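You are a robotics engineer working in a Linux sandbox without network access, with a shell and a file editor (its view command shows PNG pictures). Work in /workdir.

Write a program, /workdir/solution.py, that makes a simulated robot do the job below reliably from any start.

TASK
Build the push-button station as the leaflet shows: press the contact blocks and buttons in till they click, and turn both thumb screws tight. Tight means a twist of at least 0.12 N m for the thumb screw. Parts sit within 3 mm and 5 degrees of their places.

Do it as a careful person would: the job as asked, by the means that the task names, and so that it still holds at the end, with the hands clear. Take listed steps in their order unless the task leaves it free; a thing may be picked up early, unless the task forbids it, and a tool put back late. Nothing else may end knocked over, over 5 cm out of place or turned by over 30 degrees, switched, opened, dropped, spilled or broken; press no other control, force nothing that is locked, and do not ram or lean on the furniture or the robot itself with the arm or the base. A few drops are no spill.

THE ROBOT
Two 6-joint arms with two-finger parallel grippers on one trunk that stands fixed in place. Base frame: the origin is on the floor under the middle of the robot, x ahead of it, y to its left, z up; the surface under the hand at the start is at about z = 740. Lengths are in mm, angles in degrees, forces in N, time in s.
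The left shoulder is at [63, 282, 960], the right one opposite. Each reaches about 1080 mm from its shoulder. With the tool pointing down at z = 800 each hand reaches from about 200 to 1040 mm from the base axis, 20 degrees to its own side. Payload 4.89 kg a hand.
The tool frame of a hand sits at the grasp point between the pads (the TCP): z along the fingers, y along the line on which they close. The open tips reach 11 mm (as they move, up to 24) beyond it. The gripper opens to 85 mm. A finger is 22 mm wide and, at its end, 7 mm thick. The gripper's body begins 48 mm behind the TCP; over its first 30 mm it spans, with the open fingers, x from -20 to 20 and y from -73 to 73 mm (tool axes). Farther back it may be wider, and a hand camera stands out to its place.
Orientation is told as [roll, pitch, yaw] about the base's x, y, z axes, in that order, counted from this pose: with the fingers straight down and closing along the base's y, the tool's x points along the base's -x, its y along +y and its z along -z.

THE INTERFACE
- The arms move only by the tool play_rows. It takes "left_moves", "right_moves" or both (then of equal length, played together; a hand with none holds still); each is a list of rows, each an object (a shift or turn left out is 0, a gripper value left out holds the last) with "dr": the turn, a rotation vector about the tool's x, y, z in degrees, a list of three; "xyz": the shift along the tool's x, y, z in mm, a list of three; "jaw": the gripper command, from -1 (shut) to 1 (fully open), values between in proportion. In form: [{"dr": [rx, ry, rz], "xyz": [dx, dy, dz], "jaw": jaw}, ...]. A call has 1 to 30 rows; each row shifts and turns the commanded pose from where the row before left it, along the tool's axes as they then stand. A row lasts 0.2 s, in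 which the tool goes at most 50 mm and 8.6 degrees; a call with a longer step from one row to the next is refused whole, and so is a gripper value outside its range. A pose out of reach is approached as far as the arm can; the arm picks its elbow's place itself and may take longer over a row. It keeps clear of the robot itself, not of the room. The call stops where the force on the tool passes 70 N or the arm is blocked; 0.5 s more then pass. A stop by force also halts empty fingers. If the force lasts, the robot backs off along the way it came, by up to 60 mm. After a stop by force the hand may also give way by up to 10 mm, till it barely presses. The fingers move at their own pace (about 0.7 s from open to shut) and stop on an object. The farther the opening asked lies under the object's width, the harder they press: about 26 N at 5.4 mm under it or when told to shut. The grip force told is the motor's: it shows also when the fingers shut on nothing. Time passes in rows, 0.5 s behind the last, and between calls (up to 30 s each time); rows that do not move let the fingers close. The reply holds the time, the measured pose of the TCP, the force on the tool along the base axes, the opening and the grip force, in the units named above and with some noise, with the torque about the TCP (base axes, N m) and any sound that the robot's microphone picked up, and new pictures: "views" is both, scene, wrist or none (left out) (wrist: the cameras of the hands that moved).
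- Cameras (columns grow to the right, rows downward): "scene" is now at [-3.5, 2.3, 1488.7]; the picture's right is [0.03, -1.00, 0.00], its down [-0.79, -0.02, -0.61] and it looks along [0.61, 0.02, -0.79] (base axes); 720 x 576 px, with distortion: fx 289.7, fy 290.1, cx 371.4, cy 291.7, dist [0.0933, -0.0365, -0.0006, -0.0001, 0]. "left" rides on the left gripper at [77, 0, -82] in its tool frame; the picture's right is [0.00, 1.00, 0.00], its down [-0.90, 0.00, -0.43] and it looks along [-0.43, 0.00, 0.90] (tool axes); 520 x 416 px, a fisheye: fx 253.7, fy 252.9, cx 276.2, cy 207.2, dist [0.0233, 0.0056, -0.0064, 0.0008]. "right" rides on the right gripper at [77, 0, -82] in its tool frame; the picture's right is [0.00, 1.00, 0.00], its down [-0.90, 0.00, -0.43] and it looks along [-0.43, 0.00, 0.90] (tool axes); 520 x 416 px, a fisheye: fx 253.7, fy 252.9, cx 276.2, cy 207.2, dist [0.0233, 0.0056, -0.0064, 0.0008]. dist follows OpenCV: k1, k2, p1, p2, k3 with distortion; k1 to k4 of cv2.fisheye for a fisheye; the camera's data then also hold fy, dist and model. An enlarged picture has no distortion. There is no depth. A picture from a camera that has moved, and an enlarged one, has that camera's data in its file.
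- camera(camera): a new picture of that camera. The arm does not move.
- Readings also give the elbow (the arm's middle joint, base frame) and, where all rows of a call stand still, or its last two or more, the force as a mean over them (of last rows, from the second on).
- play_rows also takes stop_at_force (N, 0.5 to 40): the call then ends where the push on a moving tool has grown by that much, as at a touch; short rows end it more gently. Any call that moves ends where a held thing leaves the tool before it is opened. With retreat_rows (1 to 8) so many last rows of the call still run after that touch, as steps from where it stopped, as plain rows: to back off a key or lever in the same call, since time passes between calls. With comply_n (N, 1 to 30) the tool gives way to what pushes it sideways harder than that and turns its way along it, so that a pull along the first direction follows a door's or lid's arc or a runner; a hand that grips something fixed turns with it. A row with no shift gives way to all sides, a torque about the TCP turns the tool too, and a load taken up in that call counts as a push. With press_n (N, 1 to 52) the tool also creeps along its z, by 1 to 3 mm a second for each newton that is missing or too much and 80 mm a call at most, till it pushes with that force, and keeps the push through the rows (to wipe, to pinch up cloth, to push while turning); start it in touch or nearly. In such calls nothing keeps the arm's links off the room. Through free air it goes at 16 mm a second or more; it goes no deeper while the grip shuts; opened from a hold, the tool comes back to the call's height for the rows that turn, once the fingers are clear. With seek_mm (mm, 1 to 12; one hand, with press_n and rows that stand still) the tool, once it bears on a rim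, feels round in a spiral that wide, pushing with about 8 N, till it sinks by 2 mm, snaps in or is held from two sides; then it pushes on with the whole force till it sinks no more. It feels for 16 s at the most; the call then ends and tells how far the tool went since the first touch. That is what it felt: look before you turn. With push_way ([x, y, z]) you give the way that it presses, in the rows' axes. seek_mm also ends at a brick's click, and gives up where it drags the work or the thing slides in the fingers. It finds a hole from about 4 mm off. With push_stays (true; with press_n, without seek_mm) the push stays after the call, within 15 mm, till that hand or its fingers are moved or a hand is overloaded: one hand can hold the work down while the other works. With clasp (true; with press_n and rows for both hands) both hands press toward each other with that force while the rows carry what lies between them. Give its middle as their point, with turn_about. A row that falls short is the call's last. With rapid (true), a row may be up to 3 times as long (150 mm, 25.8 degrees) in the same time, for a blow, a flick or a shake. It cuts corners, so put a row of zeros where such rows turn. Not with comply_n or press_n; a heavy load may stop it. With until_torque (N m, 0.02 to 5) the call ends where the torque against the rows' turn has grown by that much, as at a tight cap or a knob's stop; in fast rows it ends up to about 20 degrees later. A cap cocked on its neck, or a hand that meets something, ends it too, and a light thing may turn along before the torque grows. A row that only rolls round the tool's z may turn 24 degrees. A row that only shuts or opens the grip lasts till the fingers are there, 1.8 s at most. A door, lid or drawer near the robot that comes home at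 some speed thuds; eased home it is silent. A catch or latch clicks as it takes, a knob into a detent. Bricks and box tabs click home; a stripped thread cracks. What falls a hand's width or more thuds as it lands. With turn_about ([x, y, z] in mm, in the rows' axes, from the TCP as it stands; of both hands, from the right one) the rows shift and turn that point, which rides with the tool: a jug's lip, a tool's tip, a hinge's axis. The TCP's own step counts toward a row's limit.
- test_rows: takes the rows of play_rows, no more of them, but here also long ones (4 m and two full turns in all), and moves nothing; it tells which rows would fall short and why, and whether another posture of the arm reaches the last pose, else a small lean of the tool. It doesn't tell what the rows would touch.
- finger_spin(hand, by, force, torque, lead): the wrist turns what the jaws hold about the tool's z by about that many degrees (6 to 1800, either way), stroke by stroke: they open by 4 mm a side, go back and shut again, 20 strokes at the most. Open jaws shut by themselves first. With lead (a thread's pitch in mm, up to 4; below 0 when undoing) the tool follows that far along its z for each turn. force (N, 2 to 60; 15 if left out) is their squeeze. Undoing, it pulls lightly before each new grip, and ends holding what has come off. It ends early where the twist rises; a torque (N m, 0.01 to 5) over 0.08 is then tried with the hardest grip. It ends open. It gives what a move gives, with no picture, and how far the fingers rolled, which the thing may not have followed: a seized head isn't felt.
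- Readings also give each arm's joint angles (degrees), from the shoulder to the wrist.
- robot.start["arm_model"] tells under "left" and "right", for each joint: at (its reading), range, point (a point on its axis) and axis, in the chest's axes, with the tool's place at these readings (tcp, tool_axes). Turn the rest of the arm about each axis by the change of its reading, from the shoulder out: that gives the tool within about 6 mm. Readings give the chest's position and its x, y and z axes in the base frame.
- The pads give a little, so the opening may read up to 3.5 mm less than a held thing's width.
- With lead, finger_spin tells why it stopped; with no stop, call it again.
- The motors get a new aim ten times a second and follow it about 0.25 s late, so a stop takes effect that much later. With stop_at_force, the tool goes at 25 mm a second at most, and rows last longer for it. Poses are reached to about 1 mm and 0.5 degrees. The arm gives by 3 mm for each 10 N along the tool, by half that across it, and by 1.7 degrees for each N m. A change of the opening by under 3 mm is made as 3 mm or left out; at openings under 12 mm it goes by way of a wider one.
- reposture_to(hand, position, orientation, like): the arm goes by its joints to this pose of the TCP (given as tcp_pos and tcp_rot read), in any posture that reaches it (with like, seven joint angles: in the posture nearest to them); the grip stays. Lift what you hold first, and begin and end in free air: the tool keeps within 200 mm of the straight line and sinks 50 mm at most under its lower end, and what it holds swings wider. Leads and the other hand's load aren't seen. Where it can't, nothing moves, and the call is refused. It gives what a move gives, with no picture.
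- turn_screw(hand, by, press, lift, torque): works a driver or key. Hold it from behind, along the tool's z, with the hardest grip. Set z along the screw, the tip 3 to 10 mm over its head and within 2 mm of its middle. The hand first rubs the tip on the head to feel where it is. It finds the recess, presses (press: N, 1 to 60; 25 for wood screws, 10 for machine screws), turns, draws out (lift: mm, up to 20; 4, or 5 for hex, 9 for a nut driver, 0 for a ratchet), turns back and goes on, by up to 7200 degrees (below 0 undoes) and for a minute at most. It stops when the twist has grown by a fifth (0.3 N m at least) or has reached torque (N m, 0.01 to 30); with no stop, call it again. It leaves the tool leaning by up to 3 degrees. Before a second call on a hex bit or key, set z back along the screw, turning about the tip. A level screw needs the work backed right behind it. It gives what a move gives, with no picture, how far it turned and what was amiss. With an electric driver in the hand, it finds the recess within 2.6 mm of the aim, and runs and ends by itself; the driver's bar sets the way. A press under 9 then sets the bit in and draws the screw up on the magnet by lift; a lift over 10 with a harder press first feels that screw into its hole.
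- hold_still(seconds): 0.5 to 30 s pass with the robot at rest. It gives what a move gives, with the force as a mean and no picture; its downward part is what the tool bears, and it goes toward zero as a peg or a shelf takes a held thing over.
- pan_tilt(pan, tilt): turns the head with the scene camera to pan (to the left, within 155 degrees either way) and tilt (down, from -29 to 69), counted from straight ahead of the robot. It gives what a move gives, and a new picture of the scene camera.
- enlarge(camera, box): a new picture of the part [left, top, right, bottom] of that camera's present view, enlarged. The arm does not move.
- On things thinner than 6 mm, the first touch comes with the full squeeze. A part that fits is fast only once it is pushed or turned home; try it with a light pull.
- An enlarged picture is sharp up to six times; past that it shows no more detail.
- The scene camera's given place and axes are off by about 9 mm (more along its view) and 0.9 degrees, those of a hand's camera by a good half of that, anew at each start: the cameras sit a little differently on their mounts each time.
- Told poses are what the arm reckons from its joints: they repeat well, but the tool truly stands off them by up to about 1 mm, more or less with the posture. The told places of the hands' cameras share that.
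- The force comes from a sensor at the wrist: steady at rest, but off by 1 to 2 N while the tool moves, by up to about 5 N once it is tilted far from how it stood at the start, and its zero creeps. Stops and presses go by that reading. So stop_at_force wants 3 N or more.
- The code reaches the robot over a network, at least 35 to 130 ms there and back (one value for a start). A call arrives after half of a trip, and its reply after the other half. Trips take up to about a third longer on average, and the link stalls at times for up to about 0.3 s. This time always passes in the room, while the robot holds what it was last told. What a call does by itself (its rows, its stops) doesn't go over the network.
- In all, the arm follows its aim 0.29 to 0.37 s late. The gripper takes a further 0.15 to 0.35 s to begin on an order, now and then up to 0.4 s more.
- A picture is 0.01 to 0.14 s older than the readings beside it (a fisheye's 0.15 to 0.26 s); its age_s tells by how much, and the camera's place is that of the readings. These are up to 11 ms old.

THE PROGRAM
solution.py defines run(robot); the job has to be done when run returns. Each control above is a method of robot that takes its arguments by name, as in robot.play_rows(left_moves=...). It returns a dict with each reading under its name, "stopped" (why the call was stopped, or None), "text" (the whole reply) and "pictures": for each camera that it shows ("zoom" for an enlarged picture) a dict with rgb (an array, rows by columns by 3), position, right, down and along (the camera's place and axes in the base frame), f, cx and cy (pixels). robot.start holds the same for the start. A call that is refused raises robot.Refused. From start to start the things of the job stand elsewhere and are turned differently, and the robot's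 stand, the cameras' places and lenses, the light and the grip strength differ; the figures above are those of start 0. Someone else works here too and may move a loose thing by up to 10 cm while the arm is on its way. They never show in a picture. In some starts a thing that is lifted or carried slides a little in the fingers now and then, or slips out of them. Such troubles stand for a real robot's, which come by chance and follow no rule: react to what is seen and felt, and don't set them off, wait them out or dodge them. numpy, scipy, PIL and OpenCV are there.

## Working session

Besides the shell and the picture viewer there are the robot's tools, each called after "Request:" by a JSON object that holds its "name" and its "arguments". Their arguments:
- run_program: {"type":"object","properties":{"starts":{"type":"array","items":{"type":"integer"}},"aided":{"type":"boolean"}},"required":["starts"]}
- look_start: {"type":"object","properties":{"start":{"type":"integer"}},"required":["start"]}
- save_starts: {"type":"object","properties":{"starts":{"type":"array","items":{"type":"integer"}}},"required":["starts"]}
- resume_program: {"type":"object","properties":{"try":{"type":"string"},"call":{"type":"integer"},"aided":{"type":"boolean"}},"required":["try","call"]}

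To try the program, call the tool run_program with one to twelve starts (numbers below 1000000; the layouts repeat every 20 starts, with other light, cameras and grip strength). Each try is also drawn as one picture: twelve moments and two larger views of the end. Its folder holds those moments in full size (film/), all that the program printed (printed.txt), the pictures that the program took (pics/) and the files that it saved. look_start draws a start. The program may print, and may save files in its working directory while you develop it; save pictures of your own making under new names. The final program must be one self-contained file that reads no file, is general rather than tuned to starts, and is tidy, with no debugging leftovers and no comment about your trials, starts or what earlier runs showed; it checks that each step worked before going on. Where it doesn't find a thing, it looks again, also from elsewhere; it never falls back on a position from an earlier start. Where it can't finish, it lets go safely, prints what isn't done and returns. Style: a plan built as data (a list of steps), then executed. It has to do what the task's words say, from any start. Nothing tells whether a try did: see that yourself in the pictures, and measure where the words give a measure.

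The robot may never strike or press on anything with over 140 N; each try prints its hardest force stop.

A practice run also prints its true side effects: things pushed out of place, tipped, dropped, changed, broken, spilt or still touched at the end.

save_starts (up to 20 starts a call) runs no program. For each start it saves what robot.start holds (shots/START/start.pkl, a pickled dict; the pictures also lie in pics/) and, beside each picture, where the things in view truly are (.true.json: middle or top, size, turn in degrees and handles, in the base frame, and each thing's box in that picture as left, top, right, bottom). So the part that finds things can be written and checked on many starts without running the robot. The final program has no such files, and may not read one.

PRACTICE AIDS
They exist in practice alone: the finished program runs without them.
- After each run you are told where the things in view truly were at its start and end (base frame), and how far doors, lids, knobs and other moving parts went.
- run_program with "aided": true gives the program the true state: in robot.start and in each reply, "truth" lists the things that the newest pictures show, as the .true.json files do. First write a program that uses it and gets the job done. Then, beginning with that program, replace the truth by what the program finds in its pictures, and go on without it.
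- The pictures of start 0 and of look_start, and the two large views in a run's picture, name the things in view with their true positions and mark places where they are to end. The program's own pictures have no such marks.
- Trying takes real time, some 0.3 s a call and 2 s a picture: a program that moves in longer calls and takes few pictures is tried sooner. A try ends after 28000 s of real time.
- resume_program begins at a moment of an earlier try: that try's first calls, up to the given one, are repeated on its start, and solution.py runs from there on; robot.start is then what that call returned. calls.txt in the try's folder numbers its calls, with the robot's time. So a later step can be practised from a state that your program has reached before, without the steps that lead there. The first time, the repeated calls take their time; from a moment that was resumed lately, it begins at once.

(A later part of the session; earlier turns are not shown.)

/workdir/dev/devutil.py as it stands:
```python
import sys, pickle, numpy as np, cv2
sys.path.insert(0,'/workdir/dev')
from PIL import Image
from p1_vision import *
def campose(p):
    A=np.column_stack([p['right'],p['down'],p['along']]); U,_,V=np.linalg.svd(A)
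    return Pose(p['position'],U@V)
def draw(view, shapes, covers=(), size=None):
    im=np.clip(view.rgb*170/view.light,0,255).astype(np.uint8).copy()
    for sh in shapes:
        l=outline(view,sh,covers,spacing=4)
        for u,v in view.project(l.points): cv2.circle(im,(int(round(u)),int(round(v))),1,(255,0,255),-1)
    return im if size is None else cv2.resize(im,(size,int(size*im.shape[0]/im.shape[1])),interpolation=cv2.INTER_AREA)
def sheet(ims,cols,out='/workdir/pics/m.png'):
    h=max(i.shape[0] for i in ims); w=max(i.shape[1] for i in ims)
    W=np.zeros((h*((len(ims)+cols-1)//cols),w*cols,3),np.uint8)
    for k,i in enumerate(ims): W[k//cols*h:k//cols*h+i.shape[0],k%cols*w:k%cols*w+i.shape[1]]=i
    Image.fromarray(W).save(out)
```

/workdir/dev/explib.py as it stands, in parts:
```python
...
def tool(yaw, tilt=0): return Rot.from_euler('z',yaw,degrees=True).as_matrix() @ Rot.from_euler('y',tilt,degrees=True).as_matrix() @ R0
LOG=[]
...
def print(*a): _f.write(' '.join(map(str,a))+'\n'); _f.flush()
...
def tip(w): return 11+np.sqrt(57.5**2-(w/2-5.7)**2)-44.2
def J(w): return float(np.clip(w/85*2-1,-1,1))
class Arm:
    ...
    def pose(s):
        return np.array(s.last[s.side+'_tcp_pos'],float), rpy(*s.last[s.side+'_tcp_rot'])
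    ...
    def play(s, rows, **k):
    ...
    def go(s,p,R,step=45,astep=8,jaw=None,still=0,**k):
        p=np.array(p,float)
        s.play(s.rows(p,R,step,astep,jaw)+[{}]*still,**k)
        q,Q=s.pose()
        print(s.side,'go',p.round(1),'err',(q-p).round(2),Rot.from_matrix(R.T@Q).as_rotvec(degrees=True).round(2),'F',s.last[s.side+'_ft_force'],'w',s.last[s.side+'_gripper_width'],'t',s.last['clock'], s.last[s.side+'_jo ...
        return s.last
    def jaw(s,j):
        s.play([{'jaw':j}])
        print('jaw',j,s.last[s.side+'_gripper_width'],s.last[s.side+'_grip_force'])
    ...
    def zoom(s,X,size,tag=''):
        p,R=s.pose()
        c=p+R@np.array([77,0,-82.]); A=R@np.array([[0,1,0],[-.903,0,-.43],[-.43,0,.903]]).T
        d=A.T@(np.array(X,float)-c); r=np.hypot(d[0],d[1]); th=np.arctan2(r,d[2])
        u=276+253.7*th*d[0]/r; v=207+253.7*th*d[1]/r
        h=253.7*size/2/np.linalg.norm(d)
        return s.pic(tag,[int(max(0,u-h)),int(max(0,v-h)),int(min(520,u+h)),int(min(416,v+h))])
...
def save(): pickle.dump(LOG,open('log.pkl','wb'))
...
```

View /workdir/pics/m.png

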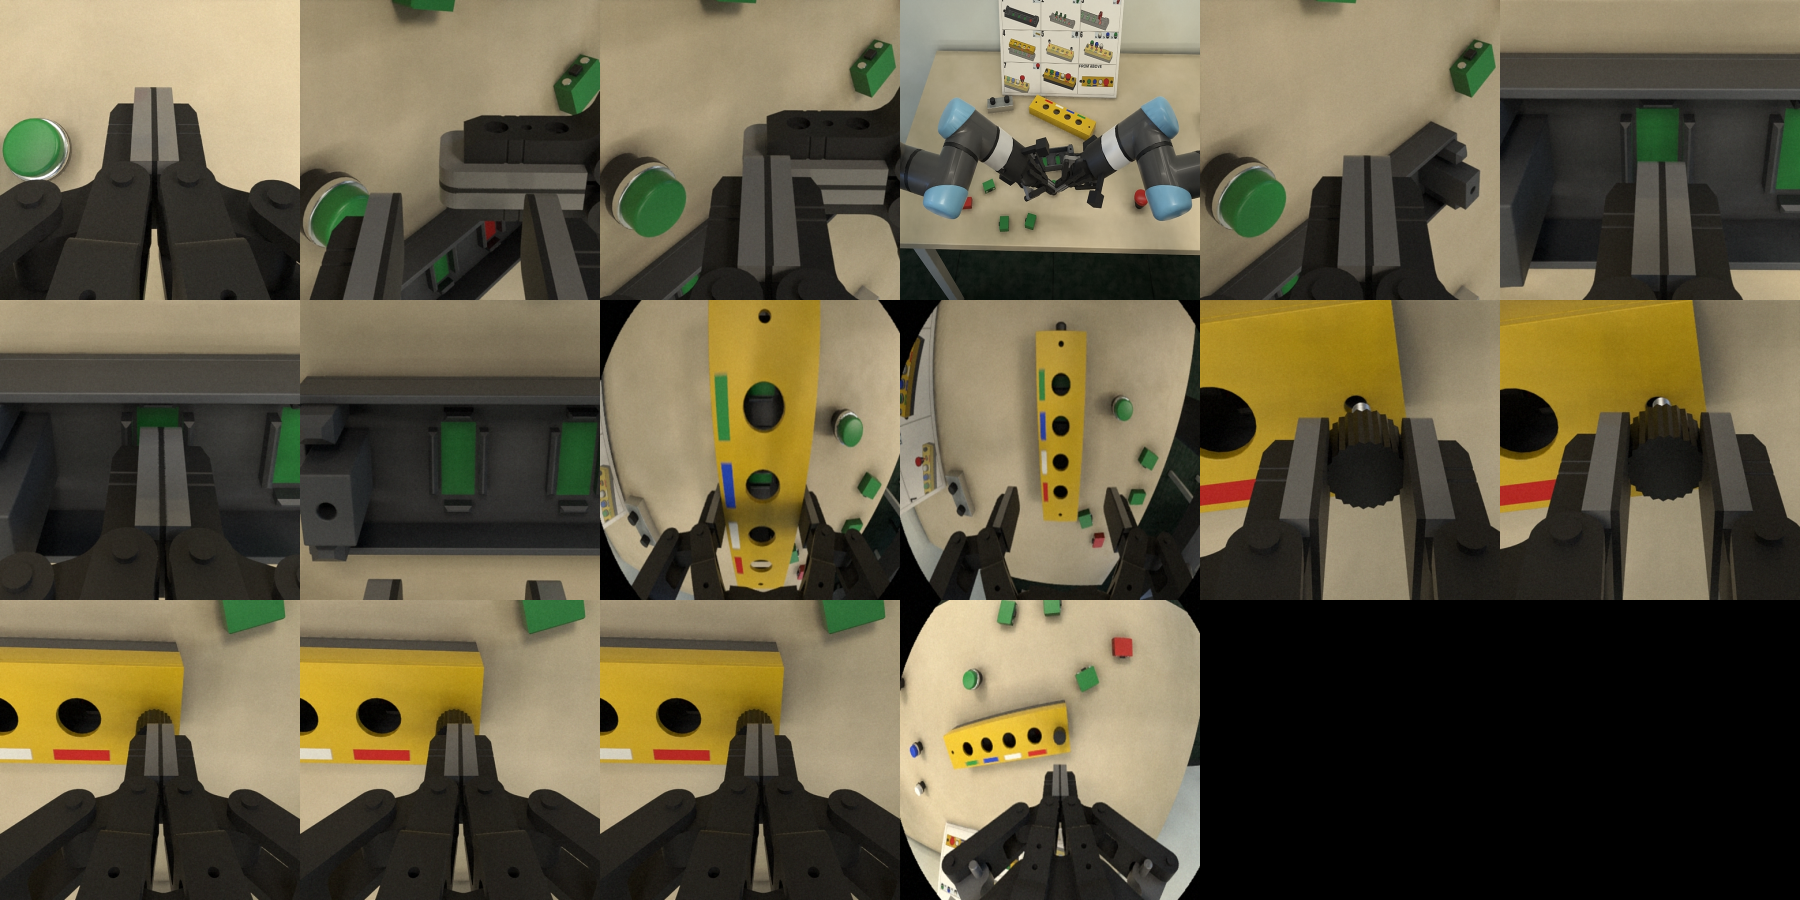

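```bash
cd /workdir
cat > dev/e2.py <<'E'
def RZ(a): return Rot.from_euler('z',a,degrees=True).as_matrix()
def RX(a): return Rot.from_euler('x',a,degrees=True).as_matrix()
def txt(r): print('   TEXT',' | '.join(l for l in r['text'].split('\n') if not l.startswith(('clock','left','right','chest','head'))), {k:v for k,v in r.items() if not k.startswith(('clock','text','pictures','truth','chest','head','left','right'))})
def ex(A,p,R,**k):
    A.go(p,R,still=1,**k); A.cmd=A.pose(); A.go(p,R,still=1); A.cmd=(np.array(p,float),R)
def run(robot):
    L=Arm(robot,'left'); Rr=Arm(robot,'right')
    B=np.array([567.86,51.8,740.]); by=98.42; u=RZ(by)[:,0]
    d=RZ(6)[:,0]; c=np.array([444,257,747.])-1.5*d
    yaw=6   # camera away from plunger
    R=tool(yaw); p=c+[0,0,-5+tip(32)]
    ex(L,p+[0,0,60],R,jaw=J(44)); L.go(p,R,step=12,still=1); L.jaw(-1)
    blockinA=(R.T@(c-p))
    L.go(p+[0,0,90],R)
    H=np.array([430,0,830.])
    L.go(H+[0,60,60],tool(-90))
    RA=tool(-90,-45); ex(L,H-RA@blockinA,RA); L.zoom(H,80,'A held')
    RB=RX(45)@tool(0); zb=RB[:,2]; print('zb',zb,'plunger',-RA[:,0])
    pb=H-zb*(tip(14)-0.5+0)
    Rr.go(pb-zb*70,RB,jaw=J(28)); ex(Rr,pb-zb*25,RB,step=15); Rr.zoom(H,80,'B near'); 
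    txt(Rr.go(pb,RB,step=10,still=1,stop_at_force=6)); Rr.jaw(-1); txt(Rr.last); print(Rr.last['left_ft_force'],Rr.last['right_ft_force']); Rr.zoom(H,80,'B grip')
    LOG.append(dict(tag='scene',pic=robot.enlarge(camera='scene',box=[290,220,450,380])['pictures']['zoom']))
    L.jaw(J(44)); L.go(L.cmd[0]-RA[:,2]*60,RA,step=15); txt(L.last)
    L.go([450,400,1050],tool(0))
    Rr.zoom(H,80,'B held')
    seat=B-63*u; R=tool(by-90)
    z=lambda h: np.array([0,0,h+13+tip(14)])
    Rr.go(seat+z(80),R); ex(Rr,seat+z(12),R,step=15); Rr.zoom(seat+[0,0,12],80,'hover')
    for h in (9,7,6,5,4,3,2,1,0,-1,-2,-3,-4,-5,-6):
        Rr.go(seat+z(h),R,still=2); txt(Rr.last)
        if abs(Rr.last['right_ft_force'][2])>30: break
    Rr.zoom(seat+[0,0,12],80,'pressed')
    Rr.jaw(J(26)); Rr.go(seat+z(80),R); Rr.zoom(seat+[0,0,12],100,'done')
    c=np.array([722,-23,766.]); R=tool(63); p=c+[0,0,-18+tip(58)]
    ex(Rr,p+[0,0,60],R,jaw=J(72)); Rr.go(p,R,step=12,still=1); Rr.jaw(-1); Rr.go(p+[0,0,70],R,still=2)
    R=tool(by); z=lambda h: np.array([0,0,h+8+tip(58)])
    Rr.go(B+z(70),R); ex(Rr,B+z(48),R,step=12)
    txt(Rr.go(B+z(18),R,step=4,stop_at_force=10))
    Rr.jaw(J(72)); Rr.go(B+z(120),R)
    Rr.go([450,-400,1050],tool(0))
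    p=np.array([769,222,774-11+tip(18)]); R=tool(0)
    ex(L,p+[0,0,50],R,jaw=J(32)); L.go(p,R,step=12,still=1); L.jaw(-1); L.go(p+[0,0,70],R,step=15)
    hole=B+102*u; z=lambda h: np.array([0,0,h+19+tip(18)])
    L.go(hole+z(70),R); ex(L,hole+z(52),R); L.zoom(hole+[0,0,55],70,'screw hover')
    txt(L.go(hole+z(30),R,step=3,stop_at_force=4,still=0)); L.zoom(hole+[0,0,55],70,'screw in')
    for k in range(3):
        L.last=robot.finger_spin(hand='left',by=1080,torque=0.2,lead=0.8); txt(L.last); L.cmd=L.pose(); print(L.pose()[0],L.last['left_tcp_rot'],L.last['clock'],L.last['left_torque']); L.zoom(hole+[0,0,55],120,'spun'); print([t for t in LOG[-1]['truth'] if t['name'] in('thumb screw','station lid')])
    ex(L,hole+z(120),R)
    L.go([450,400,1050],tool(0))
    for X,w,top,x in (([483,2],25,773,-63),([450,-248],40,784,63)):
        p=np.array([X[0],X[1],top-10+tip(w)])
        ex(Rr,p+[0,0,70],R,jaw=J(w+14)); Rr.go(p,R,step=12,still=1); Rr.jaw(-1); Rr.go(p+[0,0,80],R)
        t=[t for t in Rr.r.camera(camera='scene')['truth'] if t['name']=='station lid'][0]
        hole=B+x*u if abs(t['yaw']-98)<.6 else np.array(t['centre'][:2]+[740])+x*RZ(t['yaw'])[:,0]
        z=lambda h: np.array([0,0,h+p[2]-740])
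        Rr.go(hole+z(80),R); ex(Rr,hole+z(53),R); Rr.zoom(hole+[0,0,55],70,'hover')
        for h in (47,45,43,41,39,37,36,35,34,33,32,31,30,29,28,27,26,25,24):
            Rr.go(hole+z(h),R,still=2); txt(Rr.last)
            if abs(Rr.last['right_ft_force'][2])>30: break
        Rr.jaw(J(w+14)); Rr.go(hole+z(110),R); Rr.zoom(hole+[0,0,55],120,'in')
    save()
E
cat dev/explib.py dev/e2.py > solution.py
```

```text
(no output)
```

Request:
{"name": "run_program", "arguments": {"starts": [0], "aided": true}}

```text
start 0: the program ran to its end; ended at 337 s after 140 calls; force stops 0; side effects: none; picture: runs/010_start0/film.png
truly, at the start (base frame, mm): station base middle [569.0, 43.0, 762.0], turned 98.0 degrees; station lid middle [722.0, -23.0, 753.0], turned 63.0 degrees; contact block middle [398.0, 67.0, 747.0], turned 76.0 degrees; push button middle [483.0, 2.0, 756.0], turned 165.0 degrees; contact block middle [390.0, 140.0, 747.0], turned 94.0 degrees; push button middle [593.0, -217.0, 756.0], turned -136.0 degrees; contact block middle [532.0, 277.0, 747.0], turned -151.0 degrees; push button middle [699.0, -268.0, 756.0], turned 133.0 degrees; contact block middle [444.0, 257.0, 747.0], turned 6.0 degrees; mushroom button middle [450.0, -248.0, 762.0], turned -17.0 degrees; thumb screw middle [769.0, 222.0, 759.0], turned 100.0 degrees; thumb screw middle [777.0, 173.0, 759.0], turned 100.0 degrees; screw stand middle [773.0, 198.0, 750.0], turned -80.0 degrees; stick box middle [440.0, -525.0, 754.0], turned -90.0 degrees
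truly, at the end (base frame, mm): station base middle [569.0, 44.0, 762.0], turned 99.0 degrees; station lid middle [567.0, 52.0, 775.0], turned 99.0 degrees; contact block middle [398.0, 67.0, 747.0], turned 76.0 degrees; push button middle [577.0, -10.0, 791.0], turned 166.0 degrees; contact block middle [390.0, 140.0, 747.0], turned 94.0 degrees; push button middle [593.0, -217.0, 756.0], turned -136.0 degrees; contact block middle [532.0, 277.0, 747.0], turned -151.0 degrees; push button middle [699.0, -268.0, 756.0], turned 133.0 degrees; contact block middle [578.0, -9.0, 758.0], turned 99.0 degrees; mushroom button middle [558.0, 115.0, 796.0], turned -17.0 degrees; thumb screw middle [552.0, 153.0, 787.0], turned 80.0 degrees; thumb screw middle [777.0, 173.0, 759.0], turned 100.0 degrees; screw stand middle [773.0, 198.0, 750.0], turned -80.0 degrees; leaflet middle [914.0, -14.0, 873.0], turned -91.0 degrees
```

```bash
cd /workdir && grep -v "TEXT  {'stopped': None}" runs/010_start0/dbg.txt | sed 's/ \[[-0-9., ]*\] {.*}$//; s/err \(\[[^]]*\]\) \[[^]]*\]/err \1/' | cut -c1-560
```

```text
left go [442.5 256.8 825.4] err [-0.11 -0.34  0.33] F [-0.4, -0.7, 0.4] w 44.4 t 2.5
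left go [442.5 256.8 825.4] err [-0.01 -0.24  0.33] F [-0.6, -0.8, 0.3] w 44.4 t 3.6
left go [442.5 256.8 765.4] err [-0.01  0.16 -0.27] F [-0.5, -0.8, 0.3] w 44.4 t 5.5
jaw -1 31.9 25.7
left go [442.5 256.8 855.4] err [-0.11  0.46 -0.67] F [-0.1, -0.8, -0.3] w 31.9 t 7.9
left go [430.  60. 890.] err [-0.3 -0.3 -0.7] F [0.2, 0.1, -0.5] w 31.9 t 10.9
left go [430.  13. 843.] err [-0.2   0.81 -0.09] F [-1.4, -3.0, -0.9] w 31.9 t 13.0
left go [430.  13. 843.] err [-0.2  -0.29 -0.19] F [-1.6, -2.8, -1.5] w 31.9 t 14.1
zb [ 0.          0.70710678 -0.70710678] plunger [ 1.57009246e-16 -7.07106781e-01  7.07106781e-01]
right go [430.  -66.3 896.3] err [-0.1   0.92  0.68] F [-0.5, -1.4, 0.4] w 27.5 t 16.1
right go [430.  -34.5 864.5] err [-0.1  0.3  0.7] F [-0.7, -0.9, 0.0] w 27.5 t 17.6
right go [430.  -34.5 864.5] err [-0.2  0.2 -0.4] F [-0.4, -1.2, -0.1] w 27.5 t 18.7
right go [430.  -16.8 846.8] err [-0.2   0.22 -0.22] F [-0.9, -1.1, 0.1] w 27.5 t 20.7
jaw -1 14.1 25.9
[-2.4, -0.5, 0.8] [-0.2, -3.7, -0.5]
jaw 0.03529411764705892 44.0 0.1
left go [430.   55.4 885.4] err [ 0.2  -0.52 -0.62] F [-2.1, -2.8, -1.8] w 44.0 t 25.3
left go [ 450.  400. 1050.] err [-0.1 -0.7 -0.5] F [-1.0, -0.9, -0.6] w 44.0 t 28.6
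right go [577.1 -10.5 857.3] err [ 0.02  0.82 -0.49] F [-0.6, -0.2, -0.5] w 14.1 t 30.6
right go [577.1 -10.5 789.3] err [ 0.02  1.02 -0.99] F [0.2, 0.3, 0.0] w 14.1 t 32.5
right go [577.1 -10.5 789.3] err [ 0.22 -0.08 -0.09] F [-0.2, 0.1, 0.0] w 14.1 t 33.5
right go [577.1 -10.5 786.3] err [ 0.02 -0.18 -0.29] F [-0.2, 0.1, 0.2] w 14.1 t 35.0
right go [577.1 -10.5 784.3] err [ 0.02 -0.18  0.71] F [0.1, 0.1, -0.1] w 14.1 t 36.2
right go [577.1 -10.5 783.3] err [ 0.12 -0.18  1.51] F [0.4, -0.4, 2.3] w 14.1 t 37.5
right go [577.1 -10.5 782.3] err [ 0.22 -0.38  2.41] F [-0.1, -1.1, 5.0] w 14.1 t 38.8
right go [577.1 -10.5 781.3] err [ 0.02 -0.38  3.21] F [-2.3, -1.1, 7.3] w 14.1 t 40.1
right go [577.1 -10.5 780.3] err [ 0.22 -0.28  0.51] F [0.1, 0.3, 1.1] w 14.1 t 41.4
right go [577.1 -10.5 779.3] err [ 0.22 -0.28  1.51] F [-0.2, 0.2, 2.9] w 14.1 t 42.7
right go [577.1 -10.5 778.3] err [ 0.22 -0.28  2.51] F [-1.0, -0.4, 5.2] w 14.1 t 44.0
right go [577.1 -10.5 777.3] err [ 0.22 -0.28  3.51] F [-1.2, -0.7, 7.4] w 14.1 t 45.2
right go [577.1 -10.5 776.3] err [ 0.22 -0.18  4.51] F [-2.2, -1.2, 9.7] w 14.1 t 46.5
right go [577.1 -10.5 775.3] err [ 0.32 -0.18  5.51] F [-2.6, -1.5, 12.0] w 14.1 t 47.8
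right go [577.1 -10.5 774.3] err [ 0.32 -0.18  6.51] F [-3.0, -1.7, 14.0] w 14.1 t 49.1
right go [577.1 -10.5 773.3] err [ 0.42 -0.18  7.51] F [-3.6, -2.3, 16.4] w 14.1 t 50.4
right go [577.1 -10.5 772.3] err [ 0.42 -0.18  8.51] F [-4.4, -2.7, 19.0] w 14.1 t 51.7
right go [577.1 -10.5 771.3] err [ 0.52 -0.08  9.51] F [-4.8, -2.9, 20.9] w 14.1 t 53.0
jaw -0.388235294117647 26.0 0.0
right go [577.1 -10.5 857.3] err [-0.18 -0.38  0.11] F [-0.2, 0.0, -0.6] w 26.0 t 55.9
right go [722.  -23.  827.4] err [ 0.1  -0.8   0.23] F [-0.9, 0.3, -0.2] w 72.4 t 58.2
right go [722.  -23.  827.4] err [0.   0.1  0.33] F [0.0, 0.1, 0.1] w 72.4 t 59.3
right go [722.  -23.  767.4] err [-0.2   0.4   0.53] F [-0.4, 0.6, 0.2] w 72.4 t 61.2
jaw -1 58.1 25.2
right go [722.  -23.  837.4] err [-0.8   0.1  -0.17] F [-0.1, 0.0, -1.4] w 58.1 t 64.6
right go [567.9  51.8 837.4] err [-0.76  0.2  -0.07] F [0.2, -0.3, -1.9] w 58.1 t 66.3
right go [567.9  51.8 815.4] err [-0.66  0.2  -0.47] F [0.0, 0.0, -0.8] w 58.1 t 67.6
right go [567.9  51.8 815.4] err [0.44 0.   0.03] F [-0.2, -0.1, -1.6] w 58.1 t 68.7
STOP stopped in row 8 (right hand): the force on the tool changed by as much as was asked; the commanded pose now lies on the row's line, as far along as the tool got
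right go [567.9  51.8 785.4] err [0.84 0.1  4.93] F [0.2, 0.0, 0.1] w 58.1 t 71.2
   TEXT stopped in row 8 (right hand): the force on the tool changed by as much as was asked; the commanded pose now lies on the row's line, as far along as the tool got {'stopped': "stopped in row 8 (right hand): the force on the tool changed by as much as was asked; the commanded pose now lies on the row's line, as far along as the tool got", 'stopped in row 8 (right hand)': "the force on the tool changed by as much as was asked; the commanded pose now lies on the row's line, as far along as the tool got"}
jaw 0.6941176470588235 72.4 0.1
right go [567.9  51.8 887.4] err [-0.66 -0.2  -0.47] F [-0.2, 0.2, 0.0] w 72.4 t 73.8
right go [ 450. -400. 1050.] err [-1.  -0.5 -1.5] F [-0.1, 0.7, 0.1] w 72.4 t 77.1
left go [769.  222.  837.2] err [-1.1  -1.3  -1.21] F [-0.9, -0.6, -0.4] w 31.9 t 80.0
left go [769.  222.  837.2] err [ 0.7  -0.2  -0.21] F [-0.6, -1.0, -0.4] w 31.9 t 81.1
left go [769.  222.  787.2] err [ 0.3  -0.3   0.19] F [-0.8, -0.4, 0.1] w 31.9 t 83.0
jaw -1 17.6 25.6
left go [769.  222.  857.2] err [ 0.3  -0.4   0.59] F [-1.1, -0.7, -1.1] w 17.6 t 86.2
left go [552.9 152.7 853.2] err [-0.12  0.4  -0.01] F [0.3, -0.5, -0.5] w 17.6 t 88.0
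left go [552.9 152.7 835.2] err [0.28 0.4  0.09] F [-0.2, -0.2, 0.1] w 17.6 t 89.1
left go [552.9 152.7 835.2] err [ 0.48 -0.5   0.09] F [-0.8, -0.7, 0.1] w 17.6 t 90.2
STOP stopped in row 7 (left hand): the force on the tool changed by as much as was asked; the commanded pose now lies on the row's line, as far along as the tool got
left go [552.9 152.7 813.2] err [0.48 0.2  6.79] F [0.4, -1.1, 0.2] w 17.6 t 92.4
   TEXT stopped in row 7 (left hand): the force on the tool changed by as much as was asked; the commanded pose now lies on the row's line, as far along as the tool got {'stopped': "stopped in row 7 (left hand): the force on the tool changed by as much as was asked; the commanded pose now lies on the row's line, as far along as the tool got", 'stopped in row 7 (left hand)': "the force on the tool changed by as much as was asked; the commanded pose now lies on the row's line, as far along as the tool got"}
   TEXT fingers rolled: 1070.0 | strokes: 7 {'stopped': None, 'fingers rolled': 1070.0, 'strokes': 7}
[552.4 152.9 817.8] [-0.6, -0.7, -169.7] 155.2 [0.12, 0.01, -0.01]
[{'name': 'station lid', 'centre': [567.0, 52.0, 775.0], 'size': [230.0, 58.0, 26.0], 'yaw': 99.0, 'tilt': 0, 'foot_top_z': [762.0, 788.0]}, {'name': 'thumb screw', 'centre': [553.0, 153.0, 789.0], 'size': [18.0, 18.0, 30.0], 'yaw': 114.0, 'tilt': 0, 'foot_top_z': [774.0, 804.0]}, {'name': 'thumb screw', 'centre': [777.0, 173.0, 759.0], 'size': [18.0, 18.0, 30.0], 'yaw': 100.0, 'tilt': 0, 'foot_top_z': [744.0, 774.0]}]
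   TEXT fingers rolled: 900.0 | strokes: 6 {'stopped': None, 'fingers rolled': 900.0, 'strokes': 6}
[552.2 152.6 817.7] [-1.1, -0.5, -170.2] 215.9 [0.1, -0.08, -0.02]
[{'name': 'station lid', 'centre': [567.0, 52.0, 775.0], 'size': [230.0, 58.0, 26.0], 'yaw': 99.0, 'tilt': 0, 'foot_top_z': [762.0, 788.0]}, {'name': 'thumb screw', 'centre': [552.0, 153.0, 787.0], 'size': [18.0, 18.0, 30.0], 'yaw': -65.0, 'tilt': 0, 'foot_top_z': [772.0, 802.0]}, {'name': 'thumb screw', 'centre': [777.0, 173.0, 759.0], 'size': [18.0, 18.0, 30.0], 'yaw': 100.0, 'tilt': 0, 'foot_top_z': [744.0, 774.0]}]
   TEXT fingers rolled: 203.0 | strokes: 4 | stopped: the twist at the wrist rose to the torque asked for {'stopped': 'the twist at the wrist rose to the torque asked for', 'fingers rolled': 203.0, 'strokes': 4}
[552.3 152.7 818.1] [0.4, 0.8, -27.3] 249.4 [0.05, -0.04, -0.02]
[{'name': 'station lid', 'centre': [567.0, 52.0, 775.0], 'size': [230.0, 58.0, 26.0], 'yaw': 99.0, 'tilt': 0, 'foot_top_z': [762.0, 788.0]}, {'name': 'thumb screw', 'centre': [552.0, 153.0, 787.0], 'size': [18.0, 18.0, 30.0], 'yaw': 80.0, 'tilt': 0, 'foot_top_z': [772.0, 802.0]}, {'name': 'thumb screw', 'centre': [777.0, 173.0, 759.0], 'size': [18.0, 18.0, 30.0], 'yaw': 100.0, 'tilt': 0, 'foot_top_z': [744.0, 774.0]}]
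left go [552.9 152.7 903.2] err [-0.62 -0.    0.39] F [-0.1, -0.7, -0.5] w 26.4 t 251.2
left go [552.9 152.7 903.2] err [ 0.48 -0.    0.29] F [-0.4, -1.1, -0.4] w 26.4 t 252.2
left go [ 450.  400. 1050.] err [-0.7 -1.1  0.7] F [-0.5, -1.4, -0.3] w 26.4 t 254.3
right go [483.    2.  856.9] err [-2.8  0.1  1.2] F [-0.7, -0.6, 0.3] w 39.6 t 257.2
right go [483.    2.  856.9] err [0.3 0.3 0.3] F [-0.8, -0.3, 0.2] w 39.6 t 258.3
right go [483.    2.  786.9] err [ 0.1  0.1 -0.3] F [-0.5, 0.2, 0.2] w 39.6 t 260.4
jaw -1 25.3 26.0
right go [483.    2.  866.9] err [ 0.2  0.  -0.2] F [-0.4, 0.0, -0.7] w 25.3 t 262.7
right go [576.9 -10.2 866.9] err [ 1.04  0.42 -0.3 ] F [-0.7, 0.3, -0.3] w 25.3 t 264.1
right go [576.9 -10.2 839.9] err [ 0.24  0.02 -0.4 ] F [-0.6, -0.5, 0.0] w 25.3 t 265.2
right go [576.9 -10.2 839.9] err [0.34 0.12 0.6 ] F [-0.3, -0.3, 0.0] w 25.3 t 266.3
right go [576.9 -10.2 833.9] err [0.54 0.12 0.1 ] F [-0.2, 0.4, 0.0] w 25.3 t 267.7
right go [576.9 -10.2 831.9] err [0.54 0.32 1.1 ] F [-1.2, -0.3, 2.7] w 25.3 t 269.0
right go [576.9 -10.2 829.9] err [0.54 0.22 3.  ] F [-1.7, -1.3, 7.3] w 25.3 t 270.3
right go [576.9 -10.2 827.9] err [ 0.44  0.12 -0.5 ] F [-0.1, -0.3, 0.1] w 25.3 t 271.6
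right go [576.9 -10.2 825.9] err [ 0.44  0.12 -0.2 ] F [-0.1, -0.1, 0.5] w 25.3 t 272.9
right go [576.9 -10.2 823.9] err [ 0.64  0.02 -0.4 ] F [-0.6, 0.0, 0.1] w 25.3 t 274.2
right go [576.9 -10.2 822.9] err [0.64 0.02 0.6 ] F [-0.8, -0.2, 0.0] w 25.3 t 275.5
right go [576.9 -10.2 821.9] err [0.34 0.02 0.5 ] F [-0.4, -0.5, 1.9] w 25.3 t 276.8
right go [576.9 -10.2 820.9] err [0.34 0.02 1.4 ] F [-0.6, -0.4, 2.8] w 25.3 t 278.1
right go [576.9 -10.2 819.9] err [0.44 0.02 2.3 ] F [-1.0, -0.6, 4.8] w 25.3 t 279.4
right go [576.9 -10.2 818.9] err [0.54 0.12 3.3 ] F [-1.3, -1.0, 7.2] w 25.3 t 280.7
right go [576.9 -10.2 817.9] err [0.54 0.12 4.2 ] F [-1.9, -1.6, 9.4] w 25.3 t 282.0
right go [576.9 -10.2 816.9] err [ 0.14 -0.18  4.5 ] F [-3.6, -2.5, 10.3] w 25.3 t 283.3
   TEXT heard: snap {'stopped': None, 'heard': 'snap'}
right go [576.9 -10.2 815.9] err [ 0.14 -0.18  5.5 ] F [-3.0, -4.6, 12.2] w 25.3 t 284.6
right go [576.9 -10.2 814.9] err [ 0.14 -0.18  6.4 ] F [-3.2, -2.1, 14.2] w 25.3 t 285.8
right go [576.9 -10.2 813.9] err [ 0.24 -0.18  7.4 ] F [-3.9, -2.7, 16.4] w 25.3 t 287.1
right go [576.9 -10.2 812.9] err [ 0.24 -0.08  8.4 ] F [-4.4, -3.0, 18.6] w 25.3 t 288.4
right go [576.9 -10.2 811.9] err [ 0.24 -0.08  9.4 ] F [-4.9, -3.4, 21.0] w 25.3 t 289.7
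right go [576.9 -10.2 810.9] err [ 0.34 -0.08 10.4 ] F [-5.5, -3.4, 22.9] w 25.3 t 291.0
jaw -0.08235294117647063 38.7 0.1
right go [576.9 -10.2 896.9] err [1.04 0.42 0.  ] F [-0.3, -0.4, 0.0] w 38.7 t 293.8
right go [ 450.  -248.   866.5] err [ 1.3  -0.2   0.91] F [-0.2, 0.2, 0.4] w 53.9 t 296.1
right go [ 450.  -248.   866.5] err [ 0.2  -0.2  -0.29] F [-0.2, 0.0, 0.5] w 53.9 t 297.2
right go [ 450.  -248.   796.5] err [-0.3   0.   -0.09] F [-0.4, -0.1, 0.2] w 53.9 t 299.3
jaw -1 38.7 25.7
right go [ 450.  -248.   876.5] err [ 0.6   0.1  -0.29] F [0.2, 0.0, -0.5] w 38.7 t 302.5
right go [557.1 114.2 876.5] err [ 0.36 -1.32  0.21] F [0.0, -0.1, 0.0] w 38.7 t 306.0
right go [557.1 114.2 849.5] err [ 0.16 -0.62  0.81] F [0.0, -0.1, -0.2] w 38.7 t 307.9
right go [557.1 114.2 849.5] err [ 0.16 -0.42 -0.29] F [0.0, -0.4, 0.2] w 38.7 t 309.0
right go [557.1 114.2 843.5] err [-0.14 -0.22 -0.59] F [-0.3, -0.3, 0.0] w 38.7 t 310.4
right go [557.1 114.2 841.5] err [-0.04 -0.02 -0.29] F [0.0, -0.1, 0.3] w 38.7 t 311.7
right go [557.1 114.2 839.5] err [ 0.06 -0.02 -0.49] F [0.0, -0.3, 0.0] w 38.7 t 313.0
right go [557.1 114.2 837.5] err [-0.14  0.08 -0.79] F [-0.6, 0.0, 0.2] w 38.7 t 314.3
right go [557.1 114.2 835.5] err [ 0.16 -0.02  0.31] F [-0.1, 0.1, 0.4] w 38.7 t 315.6
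right go [557.1 114.2 833.5] err [-0.04 -0.12  0.11] F [-0.3, -0.2, -0.3] w 38.7 t 316.8
right go [557.1 114.2 832.5] err [-0.14  0.08  0.11] F [-0.1, 0.0, -0.1] w 38.7 t 318.1
right go [557.1 114.2 831.5] err [-0.04  0.18  0.61] F [0.3, -0.3, 1.4] w 38.7 t 319.4
right go [557.1 114.2 830.5] err [-0.04  0.28  1.41] F [-0.2, -0.7, 4.4] w 38.7 t 320.7
right go [557.1 114.2 829.5] err [0.16 0.48 2.31] F [-0.6, -0.8, 6.3] w 38.7 t 322.0
right go [557.1 114.2 828.5] err [0.06 0.68 3.31] F [0.5, -1.0, 8.3] w 38.7 t 323.3
right go [557.1 114.2 827.5] err [-0.04  0.78  4.31] F [0.4, -0.6, 8.1] w 38.7 t 324.6
right go [557.1 114.2 826.5] err [0.26 0.68 5.21] F [-1.0, 0.1, 10.1] w 38.7 t 325.9
right go [557.1 114.2 825.5] err [0.06 0.28 5.31] F [-0.3, -2.8, 11.4] w 38.7 t 327.2
   TEXT heard: snap {'stopped': None, 'heard': 'snap'}
right go [557.1 114.2 824.5] err [0.06 0.28 6.31] F [-0.2, -1.9, 13.1] w 38.7 t 328.5
right go [557.1 114.2 823.5] err [-0.04  0.28  7.31] F [-0.5, -2.3, 15.0] w 38.7 t 329.8
right go [557.1 114.2 822.5] err [0.06 0.38 8.31] F [-0.8, -2.6, 17.2] w 38.7 t 331.1
right go [557.1 114.2 821.5] err [0.06 0.38 9.31] F [-1.1, -3.2, 19.2] w 38.7 t 332.4
right go [557.1 114.2 820.5] err [ 0.06  0.38 10.31] F [-1.5, -3.2, 21.1] w 39.2 t 333.6
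jaw 0.2705882352941176 54.8 0.1
right go [557.1 114.2 906.5] err [-0.04  0.58 -0.39] F [-0.1, 0.0, 0.2] w 54.8 t 336.9
```

```bash
cd /workdir && python3 - <<'E'
import pickle,sys
sys.path.insert(0,'dev')
from devutil import *
L=pickle.load(open('runs/010_start0/log.pkl','rb'))
print([e['tag'] for e in L])
ims=[cv2.resize(e['pic']['rgb'],(300,300),interpolation=cv2.INTER_AREA) for e in L]
sheet(ims,6)
E
```

```text
['A held', 'B near', 'B grip', 'scene', 'B held', 'hover', 'pressed', 'done', 'screw hover', 'screw in', 'spun', 'spun', 'spun', 'hover', 'in', 'hover', 'in']
```

View /workdir/pics/m.png

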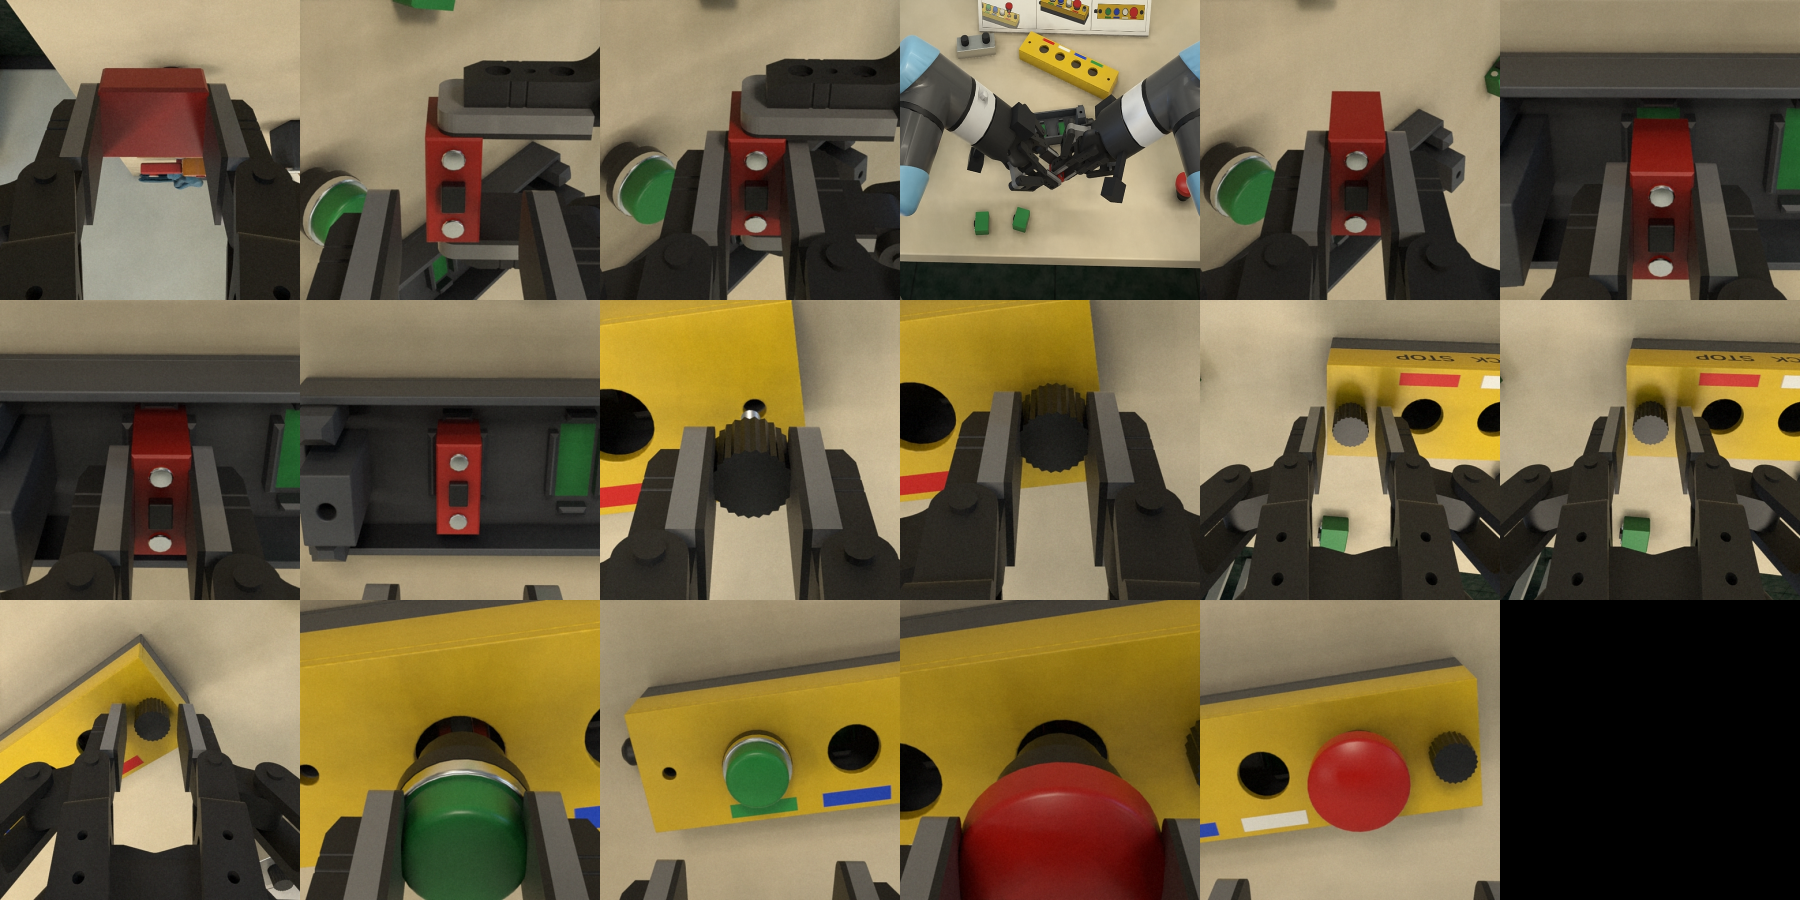

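```bash
cd /workdir
cut -c1-110 runs/010_start0/calls.txt | sed -n '18,26p;68,80p'
cat > dev/e3.py <<'E'
def RZ(a): return Rot.from_euler('z',a,degrees=True).as_matrix()
def txt(r):
    d={k:v for k,v in r.items() if not k.startswith(('clock','text','pictures','truth','chest','head','left','right')) and v is not None}
    if d: print('   TEXT',d)
def ex(A,p,R,**k):
    A.go(p,R,still=1,**k); A.cmd=A.pose(); A.go(p,R,still=1); A.cmd=(np.array(p,float),R)
def run(robot):
    L=Arm(robot,'left'); Rr=Arm(robot,'right')
    B=np.array([567.86,51.8,740.]); by=98.42; u=RZ(by)[:,0]
    if robot.start['clock']<50:
        seat=B+63*u; R=tool(by-90)
        z=lambda h: np.array([0,0,h+13+tip(14)])
        Rr.go(seat+z(80),R); ex(Rr,seat+z(12),R,step=15); Rr.zoom(seat+[0,0,12],80,'hover')
        for h in (9,7,6,5,4,3,2,1,0,-1,-2,-3,-4,-5,-6,-7,-8,-9,-10,-11,-12,-13):
            Rr.go(seat+z(h),R,still=2); txt(Rr.last)
            if abs(Rr.last['right_ft_force'][2])>35: break
        Rr.go(seat+z(3.5),R,still=2)
        for h in (5,6,7,8): Rr.go(seat+z(h),R,still=2); txt(Rr.last)
        Rr.zoom(seat+[0,0,12],80,'pressed')
    else:
        L.last=robot.finger_spin(hand='left',by=1080,torque=0.07,lead=0.8); txt(L.last); L.cmd=L.pose(); print(L.pose()[0],L.last['left_tcp_rot'],L.last['clock'],L.last['left_torque'])
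        p=L.pose()[0]; L.go(p,tool(-90)); ex(L,p,tool(30)); L.jaw(-1); print(L.last['left_torque'])
        for k in range(24):
            L.play([{'dr':[0,0,3]},{},{}]); txt(L.last)
            tr=robot.camera(camera='left')['truth'] if k%4==3 else []
            print(L.last['left_tcp_rot'],L.last['left_torque'],L.last['left_ft_force'],[(t['name'],t['yaw']) for t in tr if t['name'] in('thumb screw','station lid')])
        L.jaw(J(30))
    save()
E
cat dev/explib.py dev/e3.py > solution.py
```

```text
18 23.6 s play_rows
19 25.3 s play_rows
20 28.6 s play_rows
21 28.7 s enlarge
22 30.6 s play_rows
23 32.5 s play_rows
24 33.5 s play_rows
25 33.6 s enlarge
26 35.0 s play_rows
68 155.2 s finger_spin
69 155.2 s enlarge
70 215.9 s finger_spin
71 216.0 s enlarge
72 249.4 s finger_spin
73 249.5 s enlarge
74 251.2 s play_rows
75 252.2 s play_rows
76 254.3 s play_rows
77 257.2 s play_rows
78 258.3 s play_rows
79 260.4 s play_rows
80 261.7 s play_rows
```

Request:
{"name": "resume_program", "arguments": {"try": "runs/010_start0", "call": 21, "aided": true}}

```text
start 0: the program ran to its end; ended at 69 s after 32 calls; force stops 0; side effects: pb block stop is still touched; picture: runs/011_start0/film.png
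truly, at the start (base frame, mm): station base middle [569.0, 43.0, 762.0], turned 98.0 degrees; station lid middle [722.0, -23.0, 753.0], turned 63.0 degrees; contact block middle [398.0, 67.0, 747.0], turned 76.0 degrees; push button middle [483.0, 2.0, 756.0], turned 165.0 degrees; contact block middle [390.0, 140.0, 747.0], turned 94.0 degrees; push button middle [593.0, -217.0, 756.0], turned -136.0 degrees; contact block middle [532.0, 277.0, 747.0], turned -151.0 degrees; push button middle [699.0, -268.0, 756.0], turned 133.0 degrees; contact block middle [444.0, 257.0, 747.0], turned 6.0 degrees; mushroom button middle [450.0, -248.0, 762.0], turned -17.0 degrees; thumb screw middle [769.0, 222.0, 759.0], turned 100.0 degrees; thumb screw middle [777.0, 173.0, 759.0], turned 100.0 degrees; screw stand middle [773.0, 198.0, 750.0], turned -80.0 degrees; stick box middle [440.0, -525.0, 754.0], turned -90.0 degrees
truly, at the end (base frame, mm): station base middle [569.0, 44.0, 765.0], turned 98.0 degrees; station lid middle [722.0, -23.0, 753.0], turned 63.0 degrees; contact block middle [398.0, 67.0, 747.0], turned 76.0 degrees; push button middle [483.0, 2.0, 756.0], turned 165.0 degrees; contact block middle [390.0, 140.0, 747.0], turned 94.0 degrees; push button middle [593.0, -217.0, 756.0], turned -136.0 degrees; contact block middle [532.0, 277.0, 747.0], turned -151.0 degrees; push button middle [699.0, -268.0, 756.0], turned 133.0 degrees; contact block middle [559.0, 115.0, 764.0], turned 98.0 degrees; mushroom button middle [450.0, -248.0, 762.0], turned -17.0 degrees; thumb screw middle [769.0, 222.0, 759.0], turned 100.0 degrees; thumb screw middle [777.0, 173.0, 759.0], turned 100.0 degrees; screw stand middle [773.0, 198.0, 750.0], turned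 -80.0 degrees; leaflet middle [914.0, -14.0, 873.0], turned -91.0 degrees
```

Request:
{"name": "resume_program", "arguments": {"try": "runs/010_start0", "call": 69, "aided": true}}

```text
start 0: the program ran to its end; ended at 260 s after 36 calls; force stops 0; side effects: none; picture: runs/012_start0/film.png
truly, at the start (base frame, mm): station base middle [569.0, 43.0, 762.0], turned 98.0 degrees; station lid middle [722.0, -23.0, 753.0], turned 63.0 degrees; contact block middle [398.0, 67.0, 747.0], turned 76.0 degrees; push button middle [483.0, 2.0, 756.0], turned 165.0 degrees; contact block middle [390.0, 140.0, 747.0], turned 94.0 degrees; push button middle [593.0, -217.0, 756.0], turned -136.0 degrees; contact block middle [532.0, 277.0, 747.0], turned -151.0 degrees; push button middle [699.0, -268.0, 756.0], turned 133.0 degrees; contact block middle [444.0, 257.0, 747.0], turned 6.0 degrees; mushroom button middle [450.0, -248.0, 762.0], turned -17.0 degrees; thumb screw middle [769.0, 222.0, 759.0], turned 100.0 degrees; thumb screw middle [777.0, 173.0, 759.0], turned 100.0 degrees; screw stand middle [773.0, 198.0, 750.0], turned -80.0 degrees; stick box middle [440.0, -525.0, 754.0], turned -90.0 degrees
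truly, at the end (base frame, mm): station base middle [569.0, 44.0, 762.0], turned 98.0 degrees; station lid middle [747.0, -39.0, 753.0], turned 67.0 degrees; contact block middle [398.0, 67.0, 747.0], turned 76.0 degrees; push button middle [483.0, 2.0, 756.0], turned 165.0 degrees; contact block middle [390.0, 140.0, 747.0], turned 94.0 degrees; push button middle [593.0, -217.0, 756.0], turned -136.0 degrees; contact block middle [532.0, 277.0, 747.0], turned -151.0 degrees; push button middle [699.0, -268.0, 756.0], turned 133.0 degrees; contact block middle [578.0, -9.0, 758.0], turned 98.0 degrees; mushroom button middle [450.0, -248.0, 762.0], turned -17.0 degrees; thumb screw middle [553.0, 154.0, 787.0], turned -138.0 degrees; thumb screw middle [777.0, 173.0, 759.0], turned 100.0 degrees; screw stand middle [773.0, 198.0, 750.0], turned -80.0 degrees; stick box middle [440.0, -525.0, 754.0], turned -90.0 degrees; wrist camera middle [553.0, -570.0, 758.0], turned -86.0 degrees; sensor box middle [440.0, -618.0, 758.0], turned -90.0 degrees
```

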